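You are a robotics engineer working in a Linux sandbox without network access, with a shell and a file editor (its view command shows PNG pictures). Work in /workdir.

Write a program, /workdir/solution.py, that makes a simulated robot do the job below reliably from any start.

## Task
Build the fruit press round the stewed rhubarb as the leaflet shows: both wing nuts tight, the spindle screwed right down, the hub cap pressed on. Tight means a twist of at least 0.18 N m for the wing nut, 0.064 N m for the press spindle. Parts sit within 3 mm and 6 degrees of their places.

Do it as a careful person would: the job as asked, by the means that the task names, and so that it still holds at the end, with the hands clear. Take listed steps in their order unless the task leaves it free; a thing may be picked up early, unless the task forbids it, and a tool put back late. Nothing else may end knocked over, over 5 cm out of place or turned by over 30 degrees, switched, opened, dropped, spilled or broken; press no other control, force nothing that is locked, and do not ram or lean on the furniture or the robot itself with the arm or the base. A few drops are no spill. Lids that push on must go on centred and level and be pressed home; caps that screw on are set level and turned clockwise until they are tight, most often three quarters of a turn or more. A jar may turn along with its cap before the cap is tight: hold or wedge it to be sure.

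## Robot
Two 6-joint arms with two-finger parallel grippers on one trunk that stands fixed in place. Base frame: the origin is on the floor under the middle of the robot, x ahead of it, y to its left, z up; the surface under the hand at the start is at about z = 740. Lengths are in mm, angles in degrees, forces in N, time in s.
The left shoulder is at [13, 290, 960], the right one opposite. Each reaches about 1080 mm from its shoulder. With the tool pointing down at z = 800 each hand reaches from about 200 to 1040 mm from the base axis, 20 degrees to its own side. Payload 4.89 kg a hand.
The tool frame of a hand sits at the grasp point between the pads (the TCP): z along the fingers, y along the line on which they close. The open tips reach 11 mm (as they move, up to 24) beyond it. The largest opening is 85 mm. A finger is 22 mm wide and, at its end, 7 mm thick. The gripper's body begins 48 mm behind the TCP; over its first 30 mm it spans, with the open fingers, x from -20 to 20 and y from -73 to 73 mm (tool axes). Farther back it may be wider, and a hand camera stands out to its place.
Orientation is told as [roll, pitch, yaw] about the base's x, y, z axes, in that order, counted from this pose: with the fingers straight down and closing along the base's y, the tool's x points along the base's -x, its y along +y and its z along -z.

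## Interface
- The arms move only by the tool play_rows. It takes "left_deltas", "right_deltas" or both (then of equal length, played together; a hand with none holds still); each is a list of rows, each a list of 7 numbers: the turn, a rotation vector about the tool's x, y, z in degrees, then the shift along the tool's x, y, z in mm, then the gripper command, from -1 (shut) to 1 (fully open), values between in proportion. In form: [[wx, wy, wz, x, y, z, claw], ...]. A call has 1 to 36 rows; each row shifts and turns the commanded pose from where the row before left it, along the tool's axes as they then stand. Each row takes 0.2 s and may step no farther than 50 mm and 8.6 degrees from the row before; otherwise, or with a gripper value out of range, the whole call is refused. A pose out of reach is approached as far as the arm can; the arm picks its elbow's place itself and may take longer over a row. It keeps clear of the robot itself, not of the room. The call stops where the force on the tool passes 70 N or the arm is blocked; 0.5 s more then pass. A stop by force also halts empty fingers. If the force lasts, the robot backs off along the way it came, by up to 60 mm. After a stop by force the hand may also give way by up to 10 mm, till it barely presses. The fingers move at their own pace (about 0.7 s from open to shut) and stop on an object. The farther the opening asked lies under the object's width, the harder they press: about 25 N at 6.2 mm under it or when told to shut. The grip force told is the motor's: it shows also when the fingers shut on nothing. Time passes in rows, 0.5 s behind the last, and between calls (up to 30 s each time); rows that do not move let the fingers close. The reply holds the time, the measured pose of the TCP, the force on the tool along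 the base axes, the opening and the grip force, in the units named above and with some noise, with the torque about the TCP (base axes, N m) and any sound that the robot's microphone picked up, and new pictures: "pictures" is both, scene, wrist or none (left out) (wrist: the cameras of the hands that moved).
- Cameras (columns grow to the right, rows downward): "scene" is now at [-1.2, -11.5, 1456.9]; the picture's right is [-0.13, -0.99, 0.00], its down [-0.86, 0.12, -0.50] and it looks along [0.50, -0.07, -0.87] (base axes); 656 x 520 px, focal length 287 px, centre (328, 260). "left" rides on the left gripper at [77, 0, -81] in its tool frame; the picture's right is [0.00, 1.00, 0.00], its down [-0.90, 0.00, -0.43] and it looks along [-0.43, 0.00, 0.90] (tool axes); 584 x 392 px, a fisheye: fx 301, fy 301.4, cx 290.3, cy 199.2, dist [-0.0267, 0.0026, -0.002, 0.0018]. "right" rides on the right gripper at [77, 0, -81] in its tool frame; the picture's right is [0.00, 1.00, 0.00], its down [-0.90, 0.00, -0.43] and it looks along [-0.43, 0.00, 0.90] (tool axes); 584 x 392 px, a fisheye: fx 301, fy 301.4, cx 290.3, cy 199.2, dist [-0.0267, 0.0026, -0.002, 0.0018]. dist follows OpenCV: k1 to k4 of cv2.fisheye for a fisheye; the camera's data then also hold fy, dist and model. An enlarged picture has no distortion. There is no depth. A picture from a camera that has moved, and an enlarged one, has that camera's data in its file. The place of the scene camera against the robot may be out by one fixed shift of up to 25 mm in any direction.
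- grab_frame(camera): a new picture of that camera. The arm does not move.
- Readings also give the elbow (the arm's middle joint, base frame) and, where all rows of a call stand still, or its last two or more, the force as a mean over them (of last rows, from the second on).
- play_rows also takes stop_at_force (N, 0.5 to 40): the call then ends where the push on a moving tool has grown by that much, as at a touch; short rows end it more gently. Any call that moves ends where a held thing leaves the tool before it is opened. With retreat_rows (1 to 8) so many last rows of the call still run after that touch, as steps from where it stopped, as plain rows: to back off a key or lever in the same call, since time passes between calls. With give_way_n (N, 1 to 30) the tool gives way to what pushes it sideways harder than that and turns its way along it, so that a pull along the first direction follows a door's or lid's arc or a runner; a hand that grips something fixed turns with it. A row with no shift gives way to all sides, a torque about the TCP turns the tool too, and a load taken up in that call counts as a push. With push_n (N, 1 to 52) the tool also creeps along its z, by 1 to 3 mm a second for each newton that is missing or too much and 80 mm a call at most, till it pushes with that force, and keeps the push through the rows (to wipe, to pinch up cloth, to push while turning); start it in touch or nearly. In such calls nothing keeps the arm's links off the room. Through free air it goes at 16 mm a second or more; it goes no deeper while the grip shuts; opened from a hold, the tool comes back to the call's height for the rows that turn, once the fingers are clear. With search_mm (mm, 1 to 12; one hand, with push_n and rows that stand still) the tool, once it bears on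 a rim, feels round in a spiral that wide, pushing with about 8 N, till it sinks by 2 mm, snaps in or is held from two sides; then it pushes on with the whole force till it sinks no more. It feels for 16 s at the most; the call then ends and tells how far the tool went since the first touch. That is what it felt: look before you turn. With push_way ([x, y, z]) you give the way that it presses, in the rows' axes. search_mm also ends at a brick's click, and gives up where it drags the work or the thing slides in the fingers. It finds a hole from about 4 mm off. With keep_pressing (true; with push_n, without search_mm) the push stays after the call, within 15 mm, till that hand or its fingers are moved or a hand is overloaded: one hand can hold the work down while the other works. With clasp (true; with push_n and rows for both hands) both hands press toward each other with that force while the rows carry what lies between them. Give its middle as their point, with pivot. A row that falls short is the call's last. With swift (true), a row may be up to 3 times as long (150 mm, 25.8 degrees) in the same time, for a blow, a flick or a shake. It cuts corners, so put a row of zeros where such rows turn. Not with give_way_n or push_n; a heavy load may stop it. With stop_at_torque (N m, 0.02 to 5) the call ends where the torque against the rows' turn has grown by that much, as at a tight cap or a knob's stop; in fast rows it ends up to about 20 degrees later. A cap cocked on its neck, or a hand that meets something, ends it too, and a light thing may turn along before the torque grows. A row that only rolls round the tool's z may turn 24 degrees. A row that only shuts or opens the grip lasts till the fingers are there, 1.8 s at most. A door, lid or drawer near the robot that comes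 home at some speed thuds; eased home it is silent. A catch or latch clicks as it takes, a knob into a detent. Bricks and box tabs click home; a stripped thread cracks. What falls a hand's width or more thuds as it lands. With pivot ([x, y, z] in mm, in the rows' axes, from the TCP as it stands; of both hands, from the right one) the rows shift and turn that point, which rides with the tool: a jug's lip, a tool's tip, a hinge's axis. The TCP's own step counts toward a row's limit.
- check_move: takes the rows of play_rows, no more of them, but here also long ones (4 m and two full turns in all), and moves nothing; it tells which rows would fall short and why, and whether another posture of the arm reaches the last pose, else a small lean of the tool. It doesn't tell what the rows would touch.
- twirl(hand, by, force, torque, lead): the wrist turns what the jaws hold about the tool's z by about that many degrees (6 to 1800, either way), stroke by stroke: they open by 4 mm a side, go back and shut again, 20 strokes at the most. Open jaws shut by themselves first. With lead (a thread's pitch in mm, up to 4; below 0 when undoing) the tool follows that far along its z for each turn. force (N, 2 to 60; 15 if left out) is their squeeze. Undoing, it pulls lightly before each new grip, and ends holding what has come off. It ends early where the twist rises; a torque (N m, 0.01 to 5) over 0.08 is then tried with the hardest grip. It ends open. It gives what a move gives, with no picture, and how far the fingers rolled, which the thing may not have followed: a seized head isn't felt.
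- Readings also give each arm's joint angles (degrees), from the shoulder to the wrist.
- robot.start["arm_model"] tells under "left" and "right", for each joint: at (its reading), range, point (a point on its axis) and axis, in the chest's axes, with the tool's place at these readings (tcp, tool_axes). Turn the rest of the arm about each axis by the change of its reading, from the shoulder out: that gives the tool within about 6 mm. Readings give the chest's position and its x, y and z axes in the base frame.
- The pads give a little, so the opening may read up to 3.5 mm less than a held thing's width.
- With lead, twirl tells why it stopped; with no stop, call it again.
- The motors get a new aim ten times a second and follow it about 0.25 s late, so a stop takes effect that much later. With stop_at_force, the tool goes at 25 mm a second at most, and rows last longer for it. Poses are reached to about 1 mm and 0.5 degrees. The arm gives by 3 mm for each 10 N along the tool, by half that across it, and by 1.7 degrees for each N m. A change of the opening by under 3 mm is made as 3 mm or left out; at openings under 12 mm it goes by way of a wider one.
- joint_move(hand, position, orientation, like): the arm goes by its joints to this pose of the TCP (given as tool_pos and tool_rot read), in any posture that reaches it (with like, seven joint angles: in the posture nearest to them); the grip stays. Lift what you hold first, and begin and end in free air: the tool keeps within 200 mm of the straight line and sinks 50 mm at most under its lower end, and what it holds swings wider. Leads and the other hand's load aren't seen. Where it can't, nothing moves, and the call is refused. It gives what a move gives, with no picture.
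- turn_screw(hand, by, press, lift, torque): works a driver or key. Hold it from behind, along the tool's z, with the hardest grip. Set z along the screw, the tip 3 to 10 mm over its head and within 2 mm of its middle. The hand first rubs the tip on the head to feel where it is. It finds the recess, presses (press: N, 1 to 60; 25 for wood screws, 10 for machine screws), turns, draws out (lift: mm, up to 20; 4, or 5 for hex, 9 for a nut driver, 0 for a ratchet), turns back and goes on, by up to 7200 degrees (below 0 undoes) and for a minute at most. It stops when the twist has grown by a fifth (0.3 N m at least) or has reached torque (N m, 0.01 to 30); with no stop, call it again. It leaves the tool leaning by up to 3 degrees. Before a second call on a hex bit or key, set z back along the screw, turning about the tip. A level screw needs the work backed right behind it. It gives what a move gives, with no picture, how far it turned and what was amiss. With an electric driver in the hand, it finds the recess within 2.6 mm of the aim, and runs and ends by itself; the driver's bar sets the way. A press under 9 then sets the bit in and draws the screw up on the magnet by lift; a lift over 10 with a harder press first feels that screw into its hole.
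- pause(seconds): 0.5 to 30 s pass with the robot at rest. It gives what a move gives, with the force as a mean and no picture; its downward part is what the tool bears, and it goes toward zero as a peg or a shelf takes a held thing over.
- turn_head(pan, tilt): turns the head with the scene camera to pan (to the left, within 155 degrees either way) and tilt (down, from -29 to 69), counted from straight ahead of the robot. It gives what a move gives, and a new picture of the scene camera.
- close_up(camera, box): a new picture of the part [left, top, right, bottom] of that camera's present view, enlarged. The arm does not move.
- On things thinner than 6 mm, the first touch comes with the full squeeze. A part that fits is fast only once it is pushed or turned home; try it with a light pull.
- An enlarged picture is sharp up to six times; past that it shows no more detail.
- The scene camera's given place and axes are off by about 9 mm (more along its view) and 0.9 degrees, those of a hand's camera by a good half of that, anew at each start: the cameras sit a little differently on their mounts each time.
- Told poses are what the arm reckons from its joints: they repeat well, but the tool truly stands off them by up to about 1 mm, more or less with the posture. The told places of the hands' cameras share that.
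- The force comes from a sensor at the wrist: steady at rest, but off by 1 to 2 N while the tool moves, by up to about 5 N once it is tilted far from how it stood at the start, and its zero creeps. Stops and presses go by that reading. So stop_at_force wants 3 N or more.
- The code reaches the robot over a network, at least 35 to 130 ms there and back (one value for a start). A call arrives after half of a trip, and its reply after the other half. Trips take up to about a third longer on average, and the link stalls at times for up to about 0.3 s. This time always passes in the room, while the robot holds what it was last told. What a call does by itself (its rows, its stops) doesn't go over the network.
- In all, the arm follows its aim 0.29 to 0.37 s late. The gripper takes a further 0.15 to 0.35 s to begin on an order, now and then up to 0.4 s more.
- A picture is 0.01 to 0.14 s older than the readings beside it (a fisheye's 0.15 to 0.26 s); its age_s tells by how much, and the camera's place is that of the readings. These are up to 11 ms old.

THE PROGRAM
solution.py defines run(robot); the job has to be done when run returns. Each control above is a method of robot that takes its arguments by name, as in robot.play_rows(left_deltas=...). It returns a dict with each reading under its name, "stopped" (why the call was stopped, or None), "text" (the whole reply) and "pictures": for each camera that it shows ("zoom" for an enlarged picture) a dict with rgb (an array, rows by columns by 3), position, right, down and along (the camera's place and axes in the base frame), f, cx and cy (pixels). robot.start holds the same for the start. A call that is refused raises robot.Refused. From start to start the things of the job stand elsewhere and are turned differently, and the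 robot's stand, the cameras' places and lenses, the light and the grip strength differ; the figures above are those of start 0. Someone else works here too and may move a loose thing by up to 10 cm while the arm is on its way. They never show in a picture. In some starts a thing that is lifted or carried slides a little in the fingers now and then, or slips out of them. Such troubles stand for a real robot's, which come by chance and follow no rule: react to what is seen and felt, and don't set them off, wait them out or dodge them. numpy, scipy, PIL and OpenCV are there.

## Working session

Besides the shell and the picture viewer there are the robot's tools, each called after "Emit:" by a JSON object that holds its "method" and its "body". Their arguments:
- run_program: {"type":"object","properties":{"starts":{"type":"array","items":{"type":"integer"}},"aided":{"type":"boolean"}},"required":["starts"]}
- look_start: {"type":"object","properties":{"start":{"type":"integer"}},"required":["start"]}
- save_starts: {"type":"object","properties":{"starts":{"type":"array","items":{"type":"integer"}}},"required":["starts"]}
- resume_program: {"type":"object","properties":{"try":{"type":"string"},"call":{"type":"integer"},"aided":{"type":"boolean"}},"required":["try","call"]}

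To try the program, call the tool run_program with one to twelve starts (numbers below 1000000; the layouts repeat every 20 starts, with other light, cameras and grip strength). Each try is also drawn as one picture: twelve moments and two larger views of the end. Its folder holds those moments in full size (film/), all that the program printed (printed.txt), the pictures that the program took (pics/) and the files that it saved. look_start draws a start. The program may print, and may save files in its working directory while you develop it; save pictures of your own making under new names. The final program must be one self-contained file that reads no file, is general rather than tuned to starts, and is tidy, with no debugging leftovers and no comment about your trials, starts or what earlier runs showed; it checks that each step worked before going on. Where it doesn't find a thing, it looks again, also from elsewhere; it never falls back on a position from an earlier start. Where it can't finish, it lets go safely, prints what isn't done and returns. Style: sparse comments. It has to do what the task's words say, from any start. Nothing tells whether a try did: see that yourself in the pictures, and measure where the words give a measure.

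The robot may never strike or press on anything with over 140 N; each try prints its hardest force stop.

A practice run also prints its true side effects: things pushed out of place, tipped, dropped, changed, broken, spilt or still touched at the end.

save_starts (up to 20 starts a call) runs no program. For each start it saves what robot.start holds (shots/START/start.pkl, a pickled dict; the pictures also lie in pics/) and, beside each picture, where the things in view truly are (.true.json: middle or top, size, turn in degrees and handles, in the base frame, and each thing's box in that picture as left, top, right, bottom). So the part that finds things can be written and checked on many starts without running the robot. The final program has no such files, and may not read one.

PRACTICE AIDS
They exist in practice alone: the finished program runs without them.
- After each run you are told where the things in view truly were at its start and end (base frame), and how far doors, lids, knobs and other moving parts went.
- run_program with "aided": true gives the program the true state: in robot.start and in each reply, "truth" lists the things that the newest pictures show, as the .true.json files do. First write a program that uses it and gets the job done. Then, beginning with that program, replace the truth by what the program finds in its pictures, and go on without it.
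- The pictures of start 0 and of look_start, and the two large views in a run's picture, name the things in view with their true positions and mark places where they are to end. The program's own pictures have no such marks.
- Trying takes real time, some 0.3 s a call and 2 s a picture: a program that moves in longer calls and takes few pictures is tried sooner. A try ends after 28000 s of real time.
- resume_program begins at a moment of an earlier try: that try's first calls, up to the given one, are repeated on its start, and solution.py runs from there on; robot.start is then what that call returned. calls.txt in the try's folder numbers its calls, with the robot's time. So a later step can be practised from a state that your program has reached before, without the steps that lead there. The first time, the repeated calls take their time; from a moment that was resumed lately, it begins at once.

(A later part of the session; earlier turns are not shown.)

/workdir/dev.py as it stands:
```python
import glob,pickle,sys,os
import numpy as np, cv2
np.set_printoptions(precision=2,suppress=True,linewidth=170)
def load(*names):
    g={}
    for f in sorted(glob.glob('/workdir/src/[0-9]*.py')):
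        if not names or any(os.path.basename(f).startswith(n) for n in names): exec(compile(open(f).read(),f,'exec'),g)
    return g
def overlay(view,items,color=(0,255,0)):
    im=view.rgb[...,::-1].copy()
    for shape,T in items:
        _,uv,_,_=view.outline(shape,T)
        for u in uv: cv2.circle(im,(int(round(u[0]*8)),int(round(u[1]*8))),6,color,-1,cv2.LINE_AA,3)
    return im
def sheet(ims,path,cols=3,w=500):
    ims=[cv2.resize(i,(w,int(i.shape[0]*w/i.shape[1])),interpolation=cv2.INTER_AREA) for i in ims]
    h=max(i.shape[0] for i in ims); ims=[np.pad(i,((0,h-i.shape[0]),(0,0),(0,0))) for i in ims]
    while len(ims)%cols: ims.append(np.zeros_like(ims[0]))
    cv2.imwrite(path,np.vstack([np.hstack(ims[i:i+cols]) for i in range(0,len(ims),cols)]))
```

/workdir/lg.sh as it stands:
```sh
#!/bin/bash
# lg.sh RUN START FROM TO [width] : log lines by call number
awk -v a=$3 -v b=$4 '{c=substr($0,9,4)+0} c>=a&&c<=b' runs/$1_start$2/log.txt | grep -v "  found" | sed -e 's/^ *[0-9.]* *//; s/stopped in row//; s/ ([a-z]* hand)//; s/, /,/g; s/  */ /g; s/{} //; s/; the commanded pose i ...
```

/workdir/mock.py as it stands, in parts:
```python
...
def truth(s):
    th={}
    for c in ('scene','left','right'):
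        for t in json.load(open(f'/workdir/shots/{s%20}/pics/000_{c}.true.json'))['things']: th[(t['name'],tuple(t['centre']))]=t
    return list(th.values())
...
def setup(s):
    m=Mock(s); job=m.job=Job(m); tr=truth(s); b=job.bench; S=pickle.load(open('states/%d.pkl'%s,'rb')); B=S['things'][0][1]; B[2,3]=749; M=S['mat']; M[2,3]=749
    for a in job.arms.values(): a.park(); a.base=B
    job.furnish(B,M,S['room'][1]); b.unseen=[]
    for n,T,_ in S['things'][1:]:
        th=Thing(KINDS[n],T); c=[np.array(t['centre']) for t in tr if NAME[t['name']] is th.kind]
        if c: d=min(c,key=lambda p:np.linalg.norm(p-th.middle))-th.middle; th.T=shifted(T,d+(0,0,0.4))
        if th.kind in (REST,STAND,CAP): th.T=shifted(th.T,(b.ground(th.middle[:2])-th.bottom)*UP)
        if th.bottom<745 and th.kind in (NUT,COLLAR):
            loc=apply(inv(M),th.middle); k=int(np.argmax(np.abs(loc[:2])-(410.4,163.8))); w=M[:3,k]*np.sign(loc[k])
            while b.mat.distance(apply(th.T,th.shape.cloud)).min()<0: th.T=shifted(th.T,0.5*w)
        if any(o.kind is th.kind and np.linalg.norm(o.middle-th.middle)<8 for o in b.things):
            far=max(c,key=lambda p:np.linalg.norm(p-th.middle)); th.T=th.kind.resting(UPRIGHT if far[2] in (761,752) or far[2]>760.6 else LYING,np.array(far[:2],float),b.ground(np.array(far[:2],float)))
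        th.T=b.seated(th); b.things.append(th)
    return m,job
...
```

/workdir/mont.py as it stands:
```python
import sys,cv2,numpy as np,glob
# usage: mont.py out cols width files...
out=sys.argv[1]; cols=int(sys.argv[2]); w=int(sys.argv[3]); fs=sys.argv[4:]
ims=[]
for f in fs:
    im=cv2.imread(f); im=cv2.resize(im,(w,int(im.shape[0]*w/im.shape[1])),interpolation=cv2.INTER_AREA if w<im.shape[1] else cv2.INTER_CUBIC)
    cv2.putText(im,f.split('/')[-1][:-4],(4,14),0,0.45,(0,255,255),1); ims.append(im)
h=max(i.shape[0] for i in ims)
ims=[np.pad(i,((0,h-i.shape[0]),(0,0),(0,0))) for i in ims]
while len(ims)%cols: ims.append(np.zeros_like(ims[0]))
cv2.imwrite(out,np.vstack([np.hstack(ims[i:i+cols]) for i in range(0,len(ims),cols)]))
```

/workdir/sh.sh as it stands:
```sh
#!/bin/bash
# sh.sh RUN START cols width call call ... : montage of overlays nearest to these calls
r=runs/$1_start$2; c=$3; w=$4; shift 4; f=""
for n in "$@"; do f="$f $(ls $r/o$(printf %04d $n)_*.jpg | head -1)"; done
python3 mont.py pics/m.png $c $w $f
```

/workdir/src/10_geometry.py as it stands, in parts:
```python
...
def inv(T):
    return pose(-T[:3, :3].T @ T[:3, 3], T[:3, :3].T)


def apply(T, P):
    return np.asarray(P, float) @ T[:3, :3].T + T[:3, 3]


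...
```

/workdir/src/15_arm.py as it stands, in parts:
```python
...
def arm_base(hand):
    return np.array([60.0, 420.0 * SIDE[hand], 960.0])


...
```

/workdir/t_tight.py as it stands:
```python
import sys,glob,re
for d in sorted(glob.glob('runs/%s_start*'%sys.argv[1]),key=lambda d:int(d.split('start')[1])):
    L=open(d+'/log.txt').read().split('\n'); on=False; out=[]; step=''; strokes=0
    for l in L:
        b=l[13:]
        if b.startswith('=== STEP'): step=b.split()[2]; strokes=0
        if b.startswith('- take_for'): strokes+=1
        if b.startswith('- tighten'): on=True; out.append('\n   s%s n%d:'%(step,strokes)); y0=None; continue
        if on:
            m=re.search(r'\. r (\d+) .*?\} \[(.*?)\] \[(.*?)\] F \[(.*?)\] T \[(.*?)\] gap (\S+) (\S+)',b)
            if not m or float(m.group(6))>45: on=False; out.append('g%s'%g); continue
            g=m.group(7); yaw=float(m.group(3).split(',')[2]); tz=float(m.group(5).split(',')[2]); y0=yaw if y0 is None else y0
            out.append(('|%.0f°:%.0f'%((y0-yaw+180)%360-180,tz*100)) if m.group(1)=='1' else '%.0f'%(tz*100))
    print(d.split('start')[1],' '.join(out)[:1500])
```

```bash
cd /workdir && export OMP_NUM_THREADS=1 && python3 - <<'E'
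from t_survey import *
for l in range(20):
    S=pickle.load(open('states/%d.pkl'%l,'rb')); M=S['mat']; out=[]
    for t in truth(l):
        if 'wing' in t['name']:
            p=apply(inv(M),t['centre']); 
            out.append('%s z%.0f off(%.0f,%.0f) armR %.0f'%(np.round(t['centre'][:2]),t['centre'][2],abs(p[0])-410.4,abs(p[1])-163.8,np.linalg.norm(np.subtract(t['centre'],arm_base('right'))[:2]))+(' FRONT' if p[1]<-150 else ''))
    print(l,np.round(M[:2,3]),' | '.join(out))
E
cat mock.py | head -120
```

```text
0 [385. -59.] [ 361. -373.] z757 off(-96,-139) armR 305 | [ 400. -425.] z760 off(-44,-150) armR 340
1 [486. -57.] [ 507. -366.] z757 off(-101,-144) armR 450 | [ 452. -485.] z748 off(18,-128) armR 397
2 [385.  -7.] [ 279. -248.] z757 off(-169,-58) armR 278 | [ 292. -431.] z748 off(14,-71) armR 232
3 [685. -59.] [ 625. -284.] z757 off(-185,-103) armR 581 | [ 621. -433.] z757 off(-36,-98) armR 561
4 [434. -57.] [ 474. -415.] z757 off(-53,-125) armR 414 | [ 516. -491.] z748 off(23,-83) armR 461
5 [486. -56.] [ 456. -346.] z757 off(-120,-134) armR 403 | [ 478. -443.] z757 off(-23,-156) armR 419
6 [535.  43.] [ 543. -277.] z757 off(-90,-157) armR 504 | [ 533. -397.] z748 off(30,-161) armR 474
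7 [385.  -5.] [ 409. -323.] z757 off(-93,-141) armR 362 | [ 341. -444.] z748 off(28,-119) armR 282
8 [485.  -8.] [ 486. -290.] z757 off(-128,-163) armR 445 | [ 550. -443.] z748 off(25,-99) armR 491
9 [ 386. -110.] [ 370. -405.] z760 off(-115,-148) armR 310 | [ 461. -547.] z748 off(27,-89) armR 421
10 [434. -10.] [ 445. -297.] z757 off(-124,-153) armR 404 | [ 417. -425.] z748 off(4,-147) armR 357
11 [388.  -8.] [ 393. -301.] z757 off(-117,-158) armR 354 | [ 289. -414.] z757 off(-4,-66) armR 229
12 [ 385. -109.] [ 375. -398.] z757 off(-122,-154) armR 316 | [ 356. -474.] z757 off(-46,-135) armR 301
13 [484.  -8.] [ 387. -327.] z757 off(-91,-67) armR 340 | [ 493. -365.] z757 off(-54,-154) armR 436
14 [ 434. -110.] [ 442. -414.] z757 off(-107,-156) armR 382 | [ 381. -533.] z749 off(12,-110) armR 340
15 [435.  -9.] [ 412. -261.] z757 off(-159,-140) armR 386 | [ 463. -363.] z757 off(-57,-137) armR 407
16 [384. -56.] [ 400. -393.] z757 off(-74,-148) armR 341 | [ 369. -492.] z748 off(25,-149) armR 317
17 [535. -58.] [ 591. -316.] z757 off(-152,-108) armR 541 | [ 508. -339.] z757 off(-129,-137) armR 455
18 [485.  -9.] [ 455. -284.] z757 off(-135,-134) armR 418 | [ 527. -402.] z757 off(-17,-122) armR 467
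19 [434. -58.] [ 431. -382.] z757 off(-87,-161) armR 373 | [ 452. -485.] z748 off(16,-146) armR 397
from dev import *
import json,time
G=load('10','15','20','30','35','36','40','50','55','60'); globals().update(G)
NAME={'cross beam':BEAM,'half-round board':BOARD,'pressing block':BLOCK,'pressure pad':PAD,'spacer collar':COLLAR,'thick washer':WASHER,'juice pan':PAN,'press basket':BASKET,'hand wheel':WHEEL,'press spindle':SPINDLE,'wing nut':NUT}
def truth(s):
    th={}
    for c in ('scene','left','right'):
        for t in json.load(open(f'/workdir/shots/{s%20}/pics/000_{c}.true.json'))['things']: th[(t['name'],tuple(t['centre']))]=t
    return list(th.values())
class Refused(Exception): pass
class Mock:
    Refused=Refused
    def __init__(m,s):
        m.start=pickle.load(open(f'shots/{s}/start.pkl','rb')); m.t=0; m.calls=0; m.gap={h:85 for h in SIDE}
        m.T={h:pose(m.start[h+'_tool_pos'],Rotation.from_euler('xyz',m.start[h+'_tool_rot'],degrees=True).as_matrix()@DOWN) for h in SIDE}
    def reply(m,stopped=None):
        r=dict(stopped=stopped,text='')
        for h in SIDE:
            r[h+'_tool_pos']=m.T[h][:3,3].copy(); r[h+'_tool_rot']=Rotation.from_matrix(m.T[h][:3,:3]@DOWN).as_euler('xyz',degrees=True)
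            r[h+'_finger_gap']=m.gap[h]; r[h+'_ft_force']=[0,0,-10]; r[h+'_torque']=[0,0,0]
        return r
    def play_rows(m,**k):
        h=[x for x in k if x.endswith('deltas')][0][:-7]; rows=np.array(k[h+'_deltas']); assert len(rows)<=36
        for r in rows:
            assert np.linalg.norm(r[3:6])<=50 and (np.linalg.norm(r[:3])<=8.6 or (abs(r[2])<=24 and not r[[0,1,3,4,5]].any())),r
            m.T[h]=m.T[h]@pose(r[3:6],from_rotvec(r[:3])); m.gap[h]=(r[6]+1)*42.5 if r[6]>-1 else m.job.arms[h].width
            if not within_reach(h,m.T[h][None],5)[0]: print('   out of reach',m.T[h][:3,3],solve_arm(h,m.T[h][None])[0])
        m.t+=0.2*len(rows)+0.6; m.calls+=1; return m.reply()
    def check_move(m,**k): assert len(list(k.values())[0])<=36; m.calls+=1; return dict(text='ok')
    def pause(m,seconds): m.t+=seconds; return m.reply()
def touch(self,T,force,step=4):
    short=6 if self.held else 0
    if not self.held and self.gaps(T[None],self.gap,self.bench.floor)[0]<-1: short=4
    self.glide(shifted(T,-short*unit(T[:3,3]-self.aim[:3,3])),step); return short
Arm.touch=touch; Arm.look=lambda s,p,size:type('V',(),{})()
def inspect(self,thing):
    self.close_looks(thing); t=tilt_of(thing.T)
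    if not thing.fitted and thing.bottom<760 and getattr(thing,'put',0) and thing.kind is not SPINDLE:
        R=rot('z',yaw_of(thing.T)) if t<40 else thing.T[:3,:3] if thing.kind is not NUT or t>110 else rot('z',yaw_of(thing.T))@LYING
        thing.T=thing.kind.resting(R,thing.middle[:2],749)
    if thing.kind.reversible and thing.T[2,2]<-0.5: thing.T=thing.kind.flipped(thing.T)
    return 1
Job.inspect=inspect; Job.last_look=lambda s,t:None; Job.check_hold=lambda s:None
_turn=Job.turn
Job.turn=lambda s,thing,thread,*a,**k:_turn(s,thing,thread,*a,**k) or thing.T[2,3]<749+thread.seat
Job.tighten=lambda *a:True
_lower=Job.lower
def lower(s,place,T):
    s.arm.held.put=1
    if not place.step or tilt_of(T)<175: print(' [%s->%s tilt %.0f]'%(s.arm.held.kind.name.split()[-1],'own' if place.step else T[:2,3].round(),180-tilt_of(T)),end='')
    _lower(s,place,T)
Job.lower=lower
_plans=G['plans']
def plans(arms,thing,step,ranks):
    for arm,g in _plans(arms,thing,step,ranks):
        if g.lean or g.pinch.rough or arm is not arms[0] or g.aside: print(' (%s %s l%d d%.1f a%d%s)'%(thing.kind.name.split()[-1],arm.hand[0],g.lean,g.depth,g.aside,' rough' if g.pinch.rough else ''),end='')
        yield arm,g
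G['plans']=plans
_rec=Job.recover
def rec(s): print(' TROUBLE',sys.exc_info()[1],end=';'); _rec(s)
Job.recover=rec
KINDS={k.name:k for k in [*KIT,BASE]}
def setup(s):
    m=Mock(s); job=m.job=Job(m); tr=truth(s); b=job.bench; S=pickle.load(open('states/%d.pkl'%s,'rb')); B=S['things'][0][1]; B[2,3]=749; M=S['mat']; M[2,3]=749
    for a in job.arms.values(): a.park(); a.base=B
    job.furnish(B,M,S['room'][1]); b.unseen=[]
    for n,T,_ in S['things'][1:]:
        th=Thing(KINDS[n],T); c=[np.array(t['centre']) for t in tr if NAME[t['name']] is th.kind]
        if c: d=min(c,key=lambda p:np.linalg.norm(p-th.middle))-th.middle; th.T=shifted(T,d+(0,0,0.4))
        if th.kind in (REST,STAND,CAP): th.T=shifted(th.T,(b.ground(th.middle[:2])-th.bottom)*UP)
        if th.bottom<745 and th.kind in (NUT,COLLAR):
            loc=apply(inv(M),th.middle); k=int(np.argmax(np.abs(loc[:2])-(410.4,163.8))); w=M[:3,k]*np.sign(loc[k])
            while b.mat.distance(apply(th.T,th.shape.cloud)).min()<0: th.T=shifted(th.T,0.5*w)
        if any(o.kind is th.kind and np.linalg.norm(o.middle-th.middle)<8 for o in b.things):
            far=max(c,key=lambda p:np.linalg.norm(p-th.middle)); th.T=th.kind.resting(UPRIGHT if far[2] in (761,752) or far[2]>760.6 else LYING,np.array(far[:2],float),b.ground(np.array(far[:2],float)))
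        th.T=b.seated(th); b.things.append(th)
    return m,job
if __name__=='__main__':
  for s in map(int,sys.argv[1:]):
    t0=time.time(); m,job=setup(s); print(s,end='')
    try: job.assemble(); job.leave()
    except Trouble as e: print('FAILED',e)
    print('\n   done',job.done,'sim %.0f calls %d cpu %.0f'%(m.t,m.calls,time.time()-t0),flush=True)
```

```bash
cd /workdir && for a in "81 506 552" "87 505 548" "90 464 505" "88 788 800" "97 533 552"; do set -- $a; echo "== $1"; ./lg.sh 018 $1 $2 $3 150 | grep -v "gap 85\|- p\|- rec\|TROUBLE" | sed 's/ T \[[^]]*\]//; s/the force on the tool.*//' ; done | cut -c1-135
```

```text
== 81
506 last look 0.75 [ 511.8 -356.7 759. ] tilt 89.4 yaw -43.5 moved 0.9 0.7
507 . r 3 [499.8,-368.6,794.5] [0.0,-0.1,46.5] F [0.1,-0.3,-0.3] gap 49.2 0.1 
508 . r 7 {force: 3.5} [500.4,-368.7,770.1] [0.0,0.0,46.5] F [0.2,-0.1,-0.3] gap 49.2 0.0 
509 . r 3 [500.2,-368.8,771.4] [0.0,-0.1,46.5] F [0.0,-0.4,-0.3] gap 49.2 0.0 
510 . r 1 [500.2,-368.8,771.3] [0.0,-0.1,46.5] F [-0.1,-0.3,-0.5] gap 44.4 0.1 
511 . r 1 [500.1,-368.8,771.7] [0.0,0.0,46.5] F [-0.4,-0.2,-0.1] gap 41.2 41.8 
512 . r 1 [500.1,-368.8,771.8] [0.0,0.0,46.5] F [-0.3,0.0,-0.5] gap 41.2 17.7 STOP 1: the held thing left the tool
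513 . r 1 [500.1,-368.7,771.9] [0.0,0.0,46.5] F [-0.3,-0.3,-0.2] gap 48.8 0.1 
515 . r 14 [495.8,-330.9,840.6] [-0.2,25.5,104.9] F [0.9,-0.5,-0.3] gap 84.8 0.0 
518 . r 11 [500.0,-382.1,845.9] [0.1,-9.5,75.1] F [0.0,-0.5,-1.1] gap 84.8 0.0 
519 inspect wing nut 0.98 [ 512.6 -356.3 757.8] tilt 90.3 yaw -44.2 moved 1.4 4.8 miss 409.5 -182.4 90.3
519 plan right pinch [ 0. 0. 17.] facing 1 lean 0 depth 2 aside 0 wing nut [ 500.8 -368.6 773.2] tilt 180.0 yaw -134.2
521 . r 9 [501.1,-368.5,837.7] [-0.1,-0.2,45.6] F [0.3,-0.3,-0.5] gap 48.8 0.0 
522 . r 6 [500.4,-368.4,797.8] [-0.1,-0.2,45.6] F [0.1,-0.4,-0.1] gap 48.8 0.0 
523 last look 0.93 [ 511.7 -357.1 759.1] tilt 90.3 yaw -44.2 moved 1.2 0.1
524 . r 3 [500.5,-369.4,794.9] [0.2,0.2,46.1] F [-0.3,-0.1,-0.1] gap 48.8 0.0 
525 . r 7 {force: 3.5} [499.6,-369.3,770.2] [0.0,-0.1,45.7] F [0.2,-0.1,0.3] gap 48.8 0.0 STOP 7: 
526 . r 3 [499.6,-369.2,771.2] [-0.1,-0.1,45.6] F [0.4,0.1,-0.3] gap 48.8 0.1 
527 . r 1 [499.6,-369.2,771.2] [-0.1,-0.1,45.6] F [0.3,0.3,-0.6] gap 44.8 0.1 
528 . r 1 [499.5,-369.0,771.7] [0.0,-0.1,45.6] F [0.0,0.1,0.0] gap 41.2 3.7 STOP 1: the held thing left the tool
534 inspect wing nut 0.90 [ 499.2 -380. 757.5] tilt 87.0 yaw -37.6 moved 26.1 31.3 miss 432.1 -182.1 87.0
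534 plan right pinch [ 0. 0. 17.] facing 1 lean 0 depth 4 aside 0 wing nut [ 489.1 -393.6 774. ] tilt 180.0 yaw -127.6
536 . r 8 [489.3,-393.6,838.2] [0.0,0.0,52.6] F [0.4,0.1,-0.5] gap 49.2 0.1 
537 . r 6 [489.1,-393.5,798.4] [0.0,0.0,52.6] F [0.1,-0.1,-0.2] gap 49.2 0.1 
538 last look 0.72 [ 498.3 -381. 759.1] tilt 87.1 yaw -38.2 moved 1.4 0.7
539 . r 3 [488.2,-394.6,795.1] [0.0,0.0,51.6] F [0.3,-0.2,-0.3] gap 49.2 0.1 
540 . r 7 {force: 3.5} [488.3,-395.0,770.0] [0.0,0.0,51.6] F [-0.1,0.1,-0.3] gap 49.2 0.1 STOP 7: 
541 . r 3 [488.1,-394.8,771.7] [0.0,0.0,51.6] F [0.0,0.2,-0.6] gap 49.2 0.0 
542 . r 1 [488.1,-394.8,771.7] [0.0,0.0,51.6] F [0.2,-0.2,-0.6] gap 44.4 0.1 
543 . r 1 [488.1,-394.9,771.9] [0.0,0.0,51.6] F [-0.3,-0.2,-0.7] gap 40.8 16.6 
544 . r 1 [488.2,-394.9,772.0] [-0.1,0.0,51.6] F [0.2,0.1,-0.4] gap 40.8 41.8 
545 . r 5 [487.6,-394.7,796.6] [0.0,0.0,51.6] F [0.2,-0.2,-1.2] gap 40.8 41.5 
546 hold 0.70 shift [-0. -0.1 0.3] turn [-0.9 -1.1 0.2] gap 40.8
548 . r 17 [493.3,-399.8,834.0] [-1.2,62.2,-17.6] F [-1.3,3.2,-6.7] gap 40.8 41.1 
549 . r 6 [492.9,-399.8,794.4] [-1.2,62.2,-17.5] F [-1.6,3.2,-6.2] gap 40.8 41.1 
550 hold 0.83 shift [-0.2 0.3 0.2] turn [-1. 0.4 0.2] gap 40.8
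550 - lower right
551 . r 3 [493.9,-400.6,787.2] [-0.9,61.7,-16.8] F [-1.8,2.4,-6.1] gap 40.8 41.2 
552 . r 3 [493.0,-399.6,780.8] [-0.9,61.7,-16.8] F [-1.7,3.1,-5.7] gap 40.8 41.2 
== 87
505 last look 0.96 [ 414.2 -313.3 756.8] tilt 89.5 yaw -41.9 moved 0.2 0.2
506 . r 3 [403.8,-324.2,792.5] [-0.1,0.3,48.3] F [0.6,0.3,1.0] gap 48.8 0.0 
507 . r 7 {force: 3.5} [404.4,-324.3,769.8] [0.0,0.0,47.9] F [0.2,1.6,1.5] gap 49.2 0.3 STOP 7: 
508 . r 3 [404.3,-324.4,770.8] [-0.1,-0.1,47.9] F [-0.1,0.7,1.4] gap 48.8 0.0 
509 . r 1 [404.3,-324.4,770.8] [-0.1,-0.1,47.9] F [-0.1,0.9,1.4] gap 44.9 0.0 
510 . r 1 [404.3,-324.1,771.5] [0.0,-0.1,47.9] F [0.7,1.3,-0.1] gap 42.2 1.9 STOP 1: the held thing left the tool
516 inspect wing nut 0.85 [ 410.1 -336.6 758. ] tilt 87.8 yaw -63.9 moved 23.7 35.6 miss 435.6 -181.1 87.9
516 plan right pinch [ 0. 0. 17.] facing 1 lean 0 depth 5 aside 0 wing nut [ 394.9 -344.2 770.7] tilt 180.0 yaw -153.9
518 . r 13 [395.1,-344.1,835.7] [0.2,0.0,26.0] F [-0.7,0.4,-0.3] gap 49.2 0.1 
519 . r 6 [395.5,-344.1,796.0] [0.2,0.0,26.1] F [0.1,0.7,1.0] gap 49.2 0.1 
520 last look 0.80 [ 409.6 -335.9 756.7] tilt 87.8 yaw -65.6 moved 0.8 1.7
521 . r 3 [393.9,-342.8,792.6] [-0.3,0.2,24.6] F [0.2,0.1,0.7] gap 49.2 0.1 
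522 . r 7 {force: 3.5} [393.8,-343.4,769.7] [0.1,0.0,24.1] F [-0.4,1.1,0.3] gap 49.2 0.0 STOP 7: 
523 . r 3 [393.7,-343.2,771.5] [0.2,0.0,24.1] F [0.2,0.9,-0.5] gap 49.2 0.0 
524 . r 1 [393.6,-343.2,771.5] [-0.1,-0.4,24.1] F [-0.2,0.6,-0.1] gap 44.6 0.0 
525 . r 1 [393.7,-343.2,772.0] [0.1,-0.1,24.1] F [0.4,0.8,1.1] gap 40.9 39.3 
526 . r 1 [393.7,-343.2,771.5] [-0.1,-0.4,24.1] F [-0.1,1.0,0.8] gap 41.2 7.4 STOP 1: the held thing left the tool
527 . r 1 [393.7,-343.1,771.5] [-0.1,-0.4,24.1] F [-0.3,0.7,1.0] gap 48.8 0.0 
533 inspect wing nut 0.94 [ 409.7 -335.9 757.2] tilt 89.2 yaw -63.6 moved 0.5 4.3 miss 434.8 -182.1 89.3
533 plan right pinch [ 0. 0. 17.] facing 1 lean 0 depth 3 aside 0 wing nut [ 394.5 -343.5 771. ] tilt 180.0 yaw -153.6
535 . r 13 [393.8,-343.7,835.4] [0.3,0.0,26.5] F [-0.3,0.3,0.3] gap 49.2 0.0 
536 . r 6 [394.7,-343.6,796.2] [0.3,0.0,26.5] F [0.8,1.0,0.7] gap 49.2 0.1 
537 last look 0.91 [ 409.5 -335.6 756.8] tilt 89.2 yaw -64.7 moved 0.4 1.1
538 . r 3 [393.8,-342.7,791.5] [-0.3,0.0,25.2] F [-0.8,0.7,0.8] gap 49.2 0.0 
539 . r 7 {force: 3.5} [393.8,-342.6,769.9] [-0.2,0.0,25.2] F [0.2,0.4,2.0] gap 49.2 0.0 STOP 7: 
540 . r 3 [393.7,-342.5,771.0] [-0.3,0.0,25.2] F [-0.5,-0.3,1.0] gap 49.2 0.0 
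541 . r 1 [393.8,-342.5,771.0] [-0.3,0.0,25.2] F [-0.5,-0.4,1.1] gap 44.6 0.0 
542 . r 1 [393.6,-342.9,771.4] [-0.2,0.0,25.2] F [-0.4,0.7,1.0] gap 41.2 25.7 
543 . r 1 [393.7,-342.9,771.5] [-0.2,0.0,25.2] F [-0.3,0.5,0.8] gap 41.2 39.8 
544 . r 5 [393.5,-343.0,796.2] [-0.2,0.0,25.2] F [-0.4,0.6,-0.4] gap 41.2 39.1 
545 hold 0.92 shift [-0.2 0.1 -0.2] turn [-0.4 -0.4 0.2] gap 41.2
547 . r 17 [411.5,-359.3,812.4] [-0.3,63.7,-44.1] F [3.6,1.1,0.3] gap 41.2 39.1 
548 . r 5 [411.2,-359.2,792.3] [-0.3,63.6,-44.6] F [3.4,1.3,0.8] gap 41.2 38.8 
== 90
464 last look 0.97 [ 447.1 -307.6 757.3] tilt 90.1 yaw -156.8 moved 0.7 0.6
465 . r 3 [441.2,-291.6,793.1] [-0.1,-0.2,-66.7] F [0.0,0.4,0.6] gap 48.8 0.0 
466 . r 7 {force: 3.5} [440.2,-292.0,770.4] [-0.1,-0.2,-66.7] F [-0.5,0.7,0.2] gap 48.8 0.2 STOP 7: 
467 . r 3 [440.1,-292.0,771.5] [0.2,0.2,-66.7] F [-0.7,1.1,0.7] gap 48.8 0.0 
468 . r 1 [440.1,-292.0,771.6] [0.2,0.2,-66.7] F [-0.6,0.8,0.7] gap 44.9 0.0 
469 . r 1 [440.0,-292.0,771.9] [0.0,0.2,-66.8] F [-0.7,0.4,0.6] gap 41.2 40.5 
470 . r 1 [439.9,-292.0,772.0] [0.0,0.2,-66.8] F [-1.5,0.3,1.4] gap 41.2 41.7 STOP 1: the held thing left the tool
471 . r 1 [439.9,-292.0,772.0] [0.0,0.2,-66.8] F [-0.5,0.5,0.8] gap 48.8 0.0 
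473 . r 10 [443.1,-332.5,838.6] [0.0,25.5,-89.9] F [-0.2,0.0,1.2] gap 84.9 0.1 
476 . r 11 [433.8,-281.7,843.7] [-0.1,-9.5,-60.0] F [-0.2,0.3,-0.7] gap 84.9 0.0 
477 inspect wing nut 0.96 [ 447.1 -307.4 757.4] tilt 89.9 yaw -155.7 moved 0.2 1.3 miss 391.5 -183.0 89.9
477 plan right pinch [ 0. 0. 17.] facing 1 lean 0 depth 2 aside 0 wing nut [ 440.1 -291.9 771.3] tilt 180.0 yaw 114.3
479 . r 7 [440.3,-292.2,835.9] [0.0,0.1,-65.6] F [-0.6,1.7,0.6] gap 48.8 0.1 
480 . r 6 [439.8,-292.3,796.3] [0.0,0.1,-65.6] F [-0.6,0.7,0.6] gap 48.8 0.1 
481 last look 0.97 [ 447.3 -307.6 757.3] tilt 89.9 yaw -155.9 moved 0.3 0.1
482 . r 3 [441.3,-291.6,792.4] [0.0,0.1,-66.1] F [-0.3,1.5,-0.6] gap 48.8 0.1 
483 . r 7 {force: 3.5} [439.8,-292.4,770.3] [0.0,0.1,-66.1] F [0.0,1.2,1.1] gap 48.8 0.2 STOP 7: 
484 . r 3 [439.8,-292.3,771.5] [0.0,0.1,-66.1] F [0.2,1.2,0.4] gap 48.8 0.1 
485 . r 1 [439.8,-292.2,771.4] [-0.3,-0.3,-65.6] F [0.1,1.3,0.1] gap 44.9 0.2 
486 . r 1 [439.9,-292.1,772.0] [-0.1,-0.3,-65.6] F [0.2,0.5,-0.3] gap 48.8 0.5 STOP 1: the held thing left the tool
492 inspect wing nut 0.87 [ 439.2 -294.2 757.2] tilt 88.0 yaw -177.6 moved 15.6 21.2 miss 377.0 -182.9 88.0
492 plan right pinch [ 0. 0. 17.] facing 1 lean 0 depth 2 aside 0 wing nut [ 438.3 -277.3 771.5] tilt 180.0 yaw 92.4
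494 . r 8 [438.6,-277.2,836.7] [0.0,0.2,-87.7] F [-0.9,0.5,0.0] gap 49.2 0.1 
495 . r 6 [438.7,-277.2,796.4] [0.0,0.2,-87.7] F [-0.3,0.8,0.1] gap 49.2 0.1 
496 last look 0.96 [ 439.2 -294.4 757.3] tilt 88.1 yaw -177.9 moved 0.2 0.3
497 . r 3 [437.6,-277.0,793.6] [-0.1,-0.3,-87.7] F [0.0,1.3,0.1] gap 49.2 0.1 
498 . r 7 {force: 3.5} [438.3,-277.7,770.3] [0.0,0.1,-88.2] F [-0.4,0.7,0.4] gap 49.2 0.1 STOP 7: 
499 . r 3 [438.4,-277.7,772.1] [0.0,0.2,-88.2] F [-0.5,1.0,0.2] gap 49.2 0.1 
500 . r 1 [438.4,-277.7,772.1] [0.0,0.2,-88.2] F [-0.4,0.6,0.3] gap 44.4 0.1 
501 . r 1 [438.4,-277.7,772.2] [-0.1,0.2,-88.2] F [-0.3,0.9,0.7] gap 41.2 20.2 
502 . r 1 [438.4,-277.7,772.4] [-0.1,0.2,-88.2] F [-0.5,0.2,0.4] gap 41.2 40.0 
503 . r 5 [438.6,-277.9,796.5] [-0.1,0.2,-88.2] F [-0.8,0.8,-0.2] gap 41.2 40.3 
504 hold 0.95 shift [0. 0.1 0.1] turn [ 0.2 -1.8 -0.5] gap 41.2
== 88
788 last look 0.56 [ 479.7 -384.3 749.8] tilt 0.0 yaw 56.5 moved 0.6 0.2
789 . r 3 [479.4,-383.6,798.4] [0.3,0.0,-33.3] F [-1.7,1.0,-0.4] gap 49.1 0.1 
790 . r 5 {force: 3.5} [479.5,-384.5,781.3] [-0.3,0.2,-33.3] F [-1.5,0.9,-0.6] gap 49.1 0.0 
791 . r 1 [479.4,-384.5,781.3] [-0.3,0.2,-33.3] F [-1.2,0.8,-1.0] gap 44.4 0.1 
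792 . r 1 [479.3,-384.5,781.4] [-0.3,0.2,-33.3] F [-1.3,0.9,-0.7] gap 49.1 0.0 STOP 1: the held thing left the tool
794 . r 9 [479.4,-384.4,825.9] [-0.3,0.2,-33.3] F [-1.3,0.7,-0.8] gap 39.3 0.7 STOP 2: the held thing left the tool
796 . r 13 [479.7,-419.3,842.2] [-0.1,25.6,-89.9] F [-1.5,0.6,0.4] gap 84.8 0.1 
799 . r 11 [470.8,-368.8,847.2] [0.2,-9.4,-60.0] F [-1.9,0.7,-1.0] gap 84.8 0.0 
800 inspect wing nut 0.92 [ 480.2 -383.9 749.2] tilt 1.2 yaw 11.4 moved 0.8 45.1 miss 277.0 -179.9 1.2
800 plan right pinch [ 0. 0. 17.] facing 0 lean 0 depth 8 aside 0 wing nut [ 480. -383.8 781.2] tilt 180.0 yaw 101.4
== 97
533 last look 0.93 [ 585.2 -371.5 756.5] tilt 90.3 yaw 56.1 moved 0.5 0.7
534 . r 3 [599.3,-381.9,793.0] [0.2,0.1,146.6] F [0.9,0.9,-0.6] gap 49.3 0.0 
535 . r 7 {force: 3.5} [599.3,-380.8,769.9] [-0.2,-0.1,146.1] F [0.2,0.8,0.6] gap 49.3 0.1 STOP 7: 
536 . r 3 [599.3,-380.7,771.1] [-0.3,-0.1,146.1] F [0.5,0.4,-0.2] gap 49.3 0.1 
537 . r 1 [599.2,-380.7,771.1] [-0.5,0.3,146.1] F [0.3,0.6,-0.6] gap 44.5 0.1 
538 . r 1 [599.2,-380.7,771.6] [-0.4,0.3,146.1] F [-0.1,0.6,-0.3] gap 40.8 26.9 
539 . r 1 [599.2,-380.7,771.6] [-0.4,0.3,146.1] F [0.3,0.7,-0.4] gap 40.8 27.5 
540 . r 5 [599.0,-381.0,795.9] [-0.4,0.3,146.1] F [0.5,1.0,-1.0] gap 40.8 27.5 
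541 hold 0.98 shift [-0.1 -0.1 -0.3] turn [ 0.3 0.7 -0.5] gap 40.8
543 . r 36 [571.0,-365.4,823.8] [43.6,16.0,-14.5] F [0.5,1.5,-0.9] gap 20.1 1.4 STOP 27: the held thing left the tool
544 . r 5 [571.0,-365.4,848.9] [43.6,15.9,-14.5] F [1.2,1.8,-0.9] gap 0.0 21.5 
546 . r 15 [591.9,-387.7,811.5] [-0.9,64.1,-102.8] F [1.4,1.9,-0.2] gap 0.0 21.4 
547 . r 5 [592.0,-387.6,791.3] [-0.8,64.1,-102.7] F [1.4,1.7,-0.1] gap 0.0 21.4 
548 . r 1 [592.0,-387.6,791.4] [-0.8,64.1,-102.7] F [1.4,1.7,-0.1] gap 49.3 0.0 
```

```bash
cd /workdir && python3 t_tight.py 018 | cut -c1-260; ./lg.sh 018 81 1025 1075 150 | sed 's/ T \[[^]]*\]//; s/the force on the tool.*//' | tail -32
```

```text
81 
   s12 n11: -9 |2°:13 3 |6°:10 5 |8°:8 4 |12°:4 -6 |15°:2 -5 |18°:-3 -9 |20°:6 2 |24°:16 5 |26°:18 11 |29°:21 7 |32°:29 11 |35°:33 13 |38°:39 17 |41°:42 30 23 23 |44°:44 25 18 26 |47°:55 29 37 21 g44.5 
   s14 n4: -14 |3°:4 4 3 3 |6°:5 2 |8°:6 4 4 4 |9°:-7 -7 g0.0
82 
   s12 n11: -7 |2°:14 10 |5°:18 14 |8°:21 11 |11°:31 22 |14°:30 24 |17°:41 20 |20°:36 34 24 20 |23°:48 34 25 35 g22.7 
   s14 n4: -7 |2°:10 10 10 9 |2°:1 -2 g0.0
84 
   s12 n11: -7 |2°:16 12 |6°:15 9 |9°:15 1 |12°:10 5 |15°:6 2 |18°:4 -7 |21°:-1 -8 |24°:11 6 |26°:22 9 |29°:26 11 |32°:31 20 |35°:34 24 |38°:38 25 |41°:41 32 19 14 |44°:51 28 28 20 |47°:57 46 27 20 |50°:62 39 24 30 |52°:69 47 39 35 g38.9 
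   s13 n11: -7 |2°:17 10 |5°:12 4 |8°:10 6 |12°:7 -2 |14°:3 -8 |18°:1 -10 |20°:13 11 |23°:18 10 |26°:24 18 |29°:27 23 |32°:30 20 |35°:37 16 |38°:42 23 |41°:44 40 12 35 |44°:50 16 |47°:57 27 |50°:63 28 |52°:69 54 33 39 g39.2 
   s14 n4: -5 |2°:10 10 |6°:11 10 |9°:12 10 |12°:12 12 12 12 |12°:0 0 g0.2
85 
87 
   s12 n11: -6 |2°:14 12 |6°:10 4 |8°:6 1 |12°:2 -2 |15°:-2 -4 |18°:1 -3 |20°:13 10 |23°:19 11 |26°:22 14 |29°:25 18 |32°:31 25 |35°:38 25 |38°:42 30 20 20 |41°:47 37 25 21 |44°:55 37 28 24 |46°:60 43 30 26 |50°:63 41 36 29 g42.0
88 
   s12 n11: -7 |3°:10 4 |6°:6 1 |9°:2 -2 |12°:-2 -6 |15°:7 3 |18°:13 10 |21°:18 11 |24°:20 14 |26°:23 13 |29°:26 14 |32°:31 24 |35°:36 21 |38°:42 28 |41°:45 39 28 21 |44°:48 32 28 23 |47°:58 35 31 29 g30.5 
   s12 n12: -1 |3°:13 5 |6°:10 -2 |9°:7 0 |12°:5 -3 |15°:3 1 |18°:2 -4 |21°:12 11 |23°:25 20 |26°:41 32 21 21 |29°:56 38 30 32 g31.1 
   s12 n13: -7 |3°:27 23 |5°:45 32 27 25 |8°:65 51 41 37 g30.3 
   s13 n11: -1 |2°:18 8 |6°:24 18 |8°:27 18 |11°:28 14 |14°:38 30 26 17 |17°:41 23 |20°:38 30 37 23 g31.0 
   s14 n4: -7 |3°:10 9 |6°:11 11 |9°:13 11 |12°:12 10 |15°:12 11 |17°:44 44 45 43 |18°:1 -1 g0.0
90 
   s12 n11: -8 |3°:11 2 |6°:8 2 |9°:3 -1 |12°:-1 -6 |15°:3 -3 |18°:15 12 |21°:18 10 |24°:22 11 |26°:27 16 |29°:32 16 |33°:37 25 |35°:40 26 |38°:45 35 23 16 |41°:48 34 36 27 g43.1 
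   s14 n4: -1 |3°:12 11 |6°:13 12 12 11 |6°:3 -1 g0.1
92 
   s12 n11: -13 |3°:17 10 |6°:15 7 |9°:11 1 |12°:5 -3 |15°:4 -1 |18°:-1 -1 |21°:1 0 |24°:13 2 |26°:20 11 |29°:24 7 |32°:30 18 |35°:31 15 |38°:40 17 |41°:43 27 29 19 |44°:48 35 28 24 g40.1 
   s13 n11: -14 |2°:11 -3 |5°:14 8 |8°:10 2 |12°:8 -16 |14°:4 -6 |18°:0 -11 |21°:-5 -21 |24°:10 3 |26°:16 13 |29°:22 12 |32°:22 9 |35°:29 5 |38°:36 22 |41°:41 20 |44°:41 11 |47°:41 42 40 14 g40.2 
   s14 n4: -12 |2°:6 5 |6°:9 6 |8°:9 7 8 7 |9°:-3 -6 g0.0
94 
   s12 n11: -4 |3°:5 4 |6°:1 0 |9°:-1 -3 |12°:-3 -7 |15°:8 5 |18°:10 2 |21°:15 11 |24°:14 11 |26°:20 15 |29°:28 20 |32°:28 19 |35°:36 18 |38°:39 27 19 16 |41°:44 31 24 29 g34.8 
   s13 n11: -2 |3°:8 0 |6°:5 0 |9°:1 -3 |12°:-2 -8 |15°:-4 -10 |18°:6 2 |21°:12 1 |24°:16 13 |27°:19 13 |30°:21 8 |32°:24 25 7 10 |35°:28 25 10 12 |38°:35 17 |41°:43 40 15 10 |44°:43 28 35 8 |47°:49 35 20 29 g34.5 
   s14 n4: -12 |2°:8 8 |5°:8 7 |8°:11 10 10 10 |9°:-1 -4 g0.0
96 
   s12 n11: -11 |2°:6 2 |6°:-1 -2 |9°:-2 -5 |12°:-9 -10 |14°:3 -3 |17°:9 5 |20°:12 2 |23°:16 6 |26°:19 7 |29°:25 13 |32°:30 20 |35°:35 18 |38°:38 26 20 17 |41°:48 38 26 22 |44°:54 33 28 22 |47°:56 43 29 30 g35.3 
   s14 n4: -8 |3°:6 5 |6°:7 7 |9°:7 7 |12°:8 7 |15°:8 6 |18°:12 10 9 10 |18°:-1 -5 g0.0
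97 
99 
1048 - pick right
1048 plan right pinch [ 0. 0. 17.] facing 0 lean 0 depth 8 aside 0 wing nut [ 441.9 -399.3 782.6] tilt 180.0 yaw 92.6
1050 . r 8 [442.4,-398.9,843.8] [-0.2,0.0,-87.5] F [0.1,-0.3,-0.7] gap 49.2 0.2 
1051 . r 6 [441.9,-399.5,803.1] [-0.2,0.0,-87.4] F [0.0,-0.4,-0.2] gap 49.2 0.1 
1052 last look 0.91 [ 441.5 -398.1 751.1] tilt 0.0 yaw 2.9 moved 1.3 0.3
1053 . r 3 [441.0,-398.4,801.0] [-0.2,0.0,-87.5] F [0.7,-0.4,-0.5] gap 49.2 0.1 
1054 . r 5 {force: 3.5} [441.8,-397.7,782.0] [0.3,-0.1,-87.0] F [0.4,-0.6,-0.2] gap 49.2 0.0 
1055 . r 1 [441.9,-397.7,781.9] [0.3,-0.1,-87.0] F [0.5,-0.5,-0.2] gap 44.4 0.0 
1056 . r 1 [442.0,-397.7,782.0] [0.3,-0.1,-87.0] F [0.7,-0.5,-0.4] gap 42.0 17.6 
1057 . r 1 [442.0,-397.7,782.1] [0.3,-0.1,-87.0] F [0.3,-0.2,0.0] gap 42.0 43.2 
1058 . r 5 [441.4,-397.4,806.5] [0.3,-0.1,-87.0] F [0.4,-0.4,-1.4] gap 42.0 42.9 
1059 hold 0.91 shift [-0.1 -0. 0.3] turn [-0.2 -0.5 -0.1] gap 42.0
1059 - put right
1061 . r 36 [438.5,-159.7,997.9] [-0.2,0.5,150.0] F [0.5,-0.6,-1.2] gap 41.6 41.7 
1062 . r 1 [438.6,-159.7,997.8] [-0.2,0.5,150.4] F [0.3,-0.7,-1.5] gap 41.6 41.5 
1063 . r 5 [438.5,-159.7,978.1] [-0.2,0.5,150.4] F [0.5,-0.7,-0.1] gap 41.6 42.1 
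1064 hold 0.84 shift [ 0.7 -0.1 0.7] turn [ 1.3 0. -1.1] gap 41.6
1064 - lower right
1065 . r 3 [439.6,-159.4,972.1] [1.6,0.2,148.9] F [0.1,0.3,-0.6] gap 41.6 42.1 
1066 . r 3 [439.7,-159.6,967.4] [1.4,0.7,149.0] F [0.5,-0.2,-0.6] gap 41.6 42.1 
1067 . r 3 {force: 6} [440.7,-159.8,965.3] [1.5,0.7,148.9] F [3.7,0.4,-2.8] gap 41.2 40.3 STOP 3: 
1068 . r 3 {force: 6} [440.8,-159.8,965.3] [1.5,0.7,148.9] F [0.7,-0.7,0.1] gap 41.2 40.7 STOP 3: 
1068 TROUBLE in lower : the wing nut does not go down
1068 - recover right
1069 . r 5 [439.6,-159.5,990.6] [1.4,0.6,148.9] F [0.2,0.5,-1.1] gap 41.2 40.1 
1069 - put right
1071 . r 11 [443.7,-396.0,901.5] [1.3,0.5,118.9] F [1.0,-0.2,-1.4] gap 41.2 40.3 
1072 . r 7 [443.9,-395.5,801.2] [1.3,0.5,118.9] F [0.1,-0.3,-0.5] gap 41.2 40.7 
1073 hold 0.85 shift [ 1. -0. 1.] turn [ 0. -0.2 0.3] gap 41.2
1073 - lower right
1074 . r 3 [442.9,-394.7,795.3] [1.3,0.5,118.9] F [0.3,-0.3,-0.6] gap 41.2 40.0 
1075 . r 3 [443.6,-394.8,788.6] [1.3,0.5,119.4] F [0.5,-0.7,-0.5] gap 41.2 40.3 
```

```bash
cd /workdir && ./lg.sh 018 81 1076 1125 150 | sed 's/ T \[[^]]*\]//; s/the force on the tool.*//' | grep -v "gap 84" | head -50; ./sh.sh 018 81 3 460 1052 1059 1064 1073
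```

```text
1076 . r 3 {force: 4} [444.1,-394.8,785.2] [1.3,0.5,119.4] F [0.7,-0.4,-0.6] gap 41.2 40.3 STOP 3: 
1077 . r 1 [444.0,-394.7,785.2] [1.6,0.9,119.4] F [0.4,-0.3,-0.8] gap 48.8 0.0 
1078 . r 5 [443.8,-393.5,820.4] [1.6,0.9,119.4] F [0.0,-0.3,-1.2] gap 48.8 0.0 
1078 TROUBLE in fit_part : the wing nut does not go down
1078 SKIPPED the wing nut does not go down
1078 === STEP 14 spindle wall 2964 cpu 289
1086 inspect spindle 0.80 [ 579.2 -304.8 764.5] tilt 90.2 yaw -153.1 moved 1.6 1.8 miss 234.5 -187.4 90.2
1086 - pick right
1086 plan right pinch [ 0. 0. 58.] facing 12 lean -12 depth 7 aside 0 spindle [ 370. -275.4 781.7] tilt 168.0 yaw 176.9
1086 plan right pinch [ 0. 0. 80.] facing 12 lean 0 depth 6 aside 0 spindle [ 543. -233.5 783.8] tilt 180.0 yaw 116.9
1088 . r 13 [542.6,-233.0,893.6] [-0.2,0.0,-62.9] F [0.5,-0.9,-1.1] gap 17.2 0.0 
1089 . r 6 [542.7,-233.0,813.8] [-0.2,0.0,-62.9] F [0.0,0.0,-0.3] gap 17.2 0.0 
1090 last look 0.69 [ 577.4 -304.6 765.6] tilt 90.3 yaw -154.2 moved 1.9 1.1
1091 . r 3 [542.5,-232.9,809.7] [0.2,-0.3,-63.9] F [0.1,-0.4,0.1] gap 17.2 0.0 
1092 . r 7 {force: 3.5} [542.7,-232.1,783.4] [-0.2,0.0,-64.4] F [-0.1,-0.5,-0.8] gap 17.2 0.0 
1093 . r 1 [542.7,-231.8,783.5] [-0.1,0.1,-64.3] F [0.4,0.0,0.0] gap 10.0 44.8 
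1094 . r 7 [542.7,-231.8,828.9] [-0.2,0.2,-64.4] F [0.3,-0.2,-2.4] gap 10.0 45.0 
1095 hold 0.52 shift [-0.1 0.3 0.1] turn [0. 0.8 0.1] gap 10.0
1095 - put right
1097 . r 20 [598.3,-256.3,919.1] [-10.3,89.5,-70.4] F [-2.5,0.7,-9.4] gap 10.0 45.2 
1098 . r 6 [597.7,-256.2,879.1] [-20.3,89.7,-80.4] F [-2.3,0.6,-9.2] gap 10.0 44.6 
1099 hold 0.60 shift [-0.1 0.3 0. ] turn [-0. -0.4 -0.4] gap 10.0
1099 - lower right
1100 . r 3 [599.1,-255.6,873.4] [-78.3,89.5,-138.4] F [-2.3,0.6,-8.8] gap 10.0 44.7 
1101 . r 3 [598.4,-255.5,866.4] [-135.5,89.7,164.9] F [-2.3,0.6,-9.4] gap 10.0 45.3 
1102 . r 11 {force: 5} [598.5,-256.0,830.9] [-160.9,89.7,139.4] F [-1.2,1.5,-6.8] gap 10.0 44.9 STOP 11: 
1103 . r 1 [597.6,-256.1,831.0] [-138.8,89.2,161.6] F [-2.0,0.4,-7.6] gap 17.6 0.0 
1104 . r 5 [614.8,-286.4,830.2] [-139.0,89.2,161.4] F [-2.4,0.9,-8.0] gap 17.6 0.1 
1106 . r 18 [624.2,-240.0,924.2] [0.1,25.6,0.2] F [-0.7,1.0,-2.7] gap 85.2 0.0 
1107 . r 5 [623.6,-240.0,904.0] [0.2,25.6,0.2] F [-0.3,1.3,-2.2] gap 85.2 0.1 
1110 . r 9 [556.6,-239.9,905.0] [0.3,-9.5,0.4] F [0.9,-1.0,-0.2] gap 85.2 0.0 
1111 inspect spindle 0.99 [ 589.5 -239.9 749.2] tilt 0.0 yaw -149.8 moved 1.2 0.4 miss 234.1 -155.1 0.0
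1111 - pick right
1111 plan right pinch [ 0. 0. 58.] facing 16 lean 0 depth 7 aside 0 spindle [ 589.4 -239.9 825. ] tilt 180.0 yaw -179.8
1113 . r 7 [588.8,-239.9,870.1] [0.3,0.1,0.4] F [0.6,-0.5,-0.9] gap 37.6 0.0 
1114 last look 0.93 [ 589.1 -240.1 750.2] tilt 0.1 yaw -149.8 moved 0.4 0.1
1115 . r 3 [589.0,-240.4,867.2] [-0.2,0.1,0.4] F [0.3,-0.5,-0.6] gap 37.6 0.1 
1116 . r 11 {force: 3.5} [588.7,-240.3,824.6] [0.2,-0.3,-0.1] F [0.3,-0.3,-0.2] gap 37.6 0.1 
1117 . r 1 [588.7,-240.4,824.8] [0.2,-0.3,-0.1] F [0.3,-0.7,-0.1] gap 30.0 44.8 
1118 . r 7 [588.4,-240.4,870.2] [0.2,-0.3,-0.1] F [0.1,-0.8,-2.5] gap 30.0 45.0 
1119 hold 0.72 shift [-0.2 0. 0.5] turn [-0.5 0.5 0. ] gap 30.0
1119 - put right
1121 . r 28 [440.5,-60.5,1030.5] [-0.4,-0.5,159.4] F [0.3,-0.2,-2.7] gap 30.0 44.7 
1122 . r 5 [440.4,-60.5,1010.5] [-0.4,-0.5,159.3] F [0.3,-0.5,-2.1] gap 30.0 44.9 
1123 hold 0.77 shift [ 0.2 -0. 0.4] turn [ 0. 0.2 -0. ] gap 30.0
1123 - lower right
1124 . r 3 [440.8,-60.6,1004.0] [-0.2,-0.9,159.8] F [0.4,-0.2,-2.6] gap 30.0 45.1 
1125 . r 3 [439.9,-60.2,997.6] [-0.2,-0.9,159.8] F [0.0,-0.3,-2.1] gap 30.0 44.7 
```

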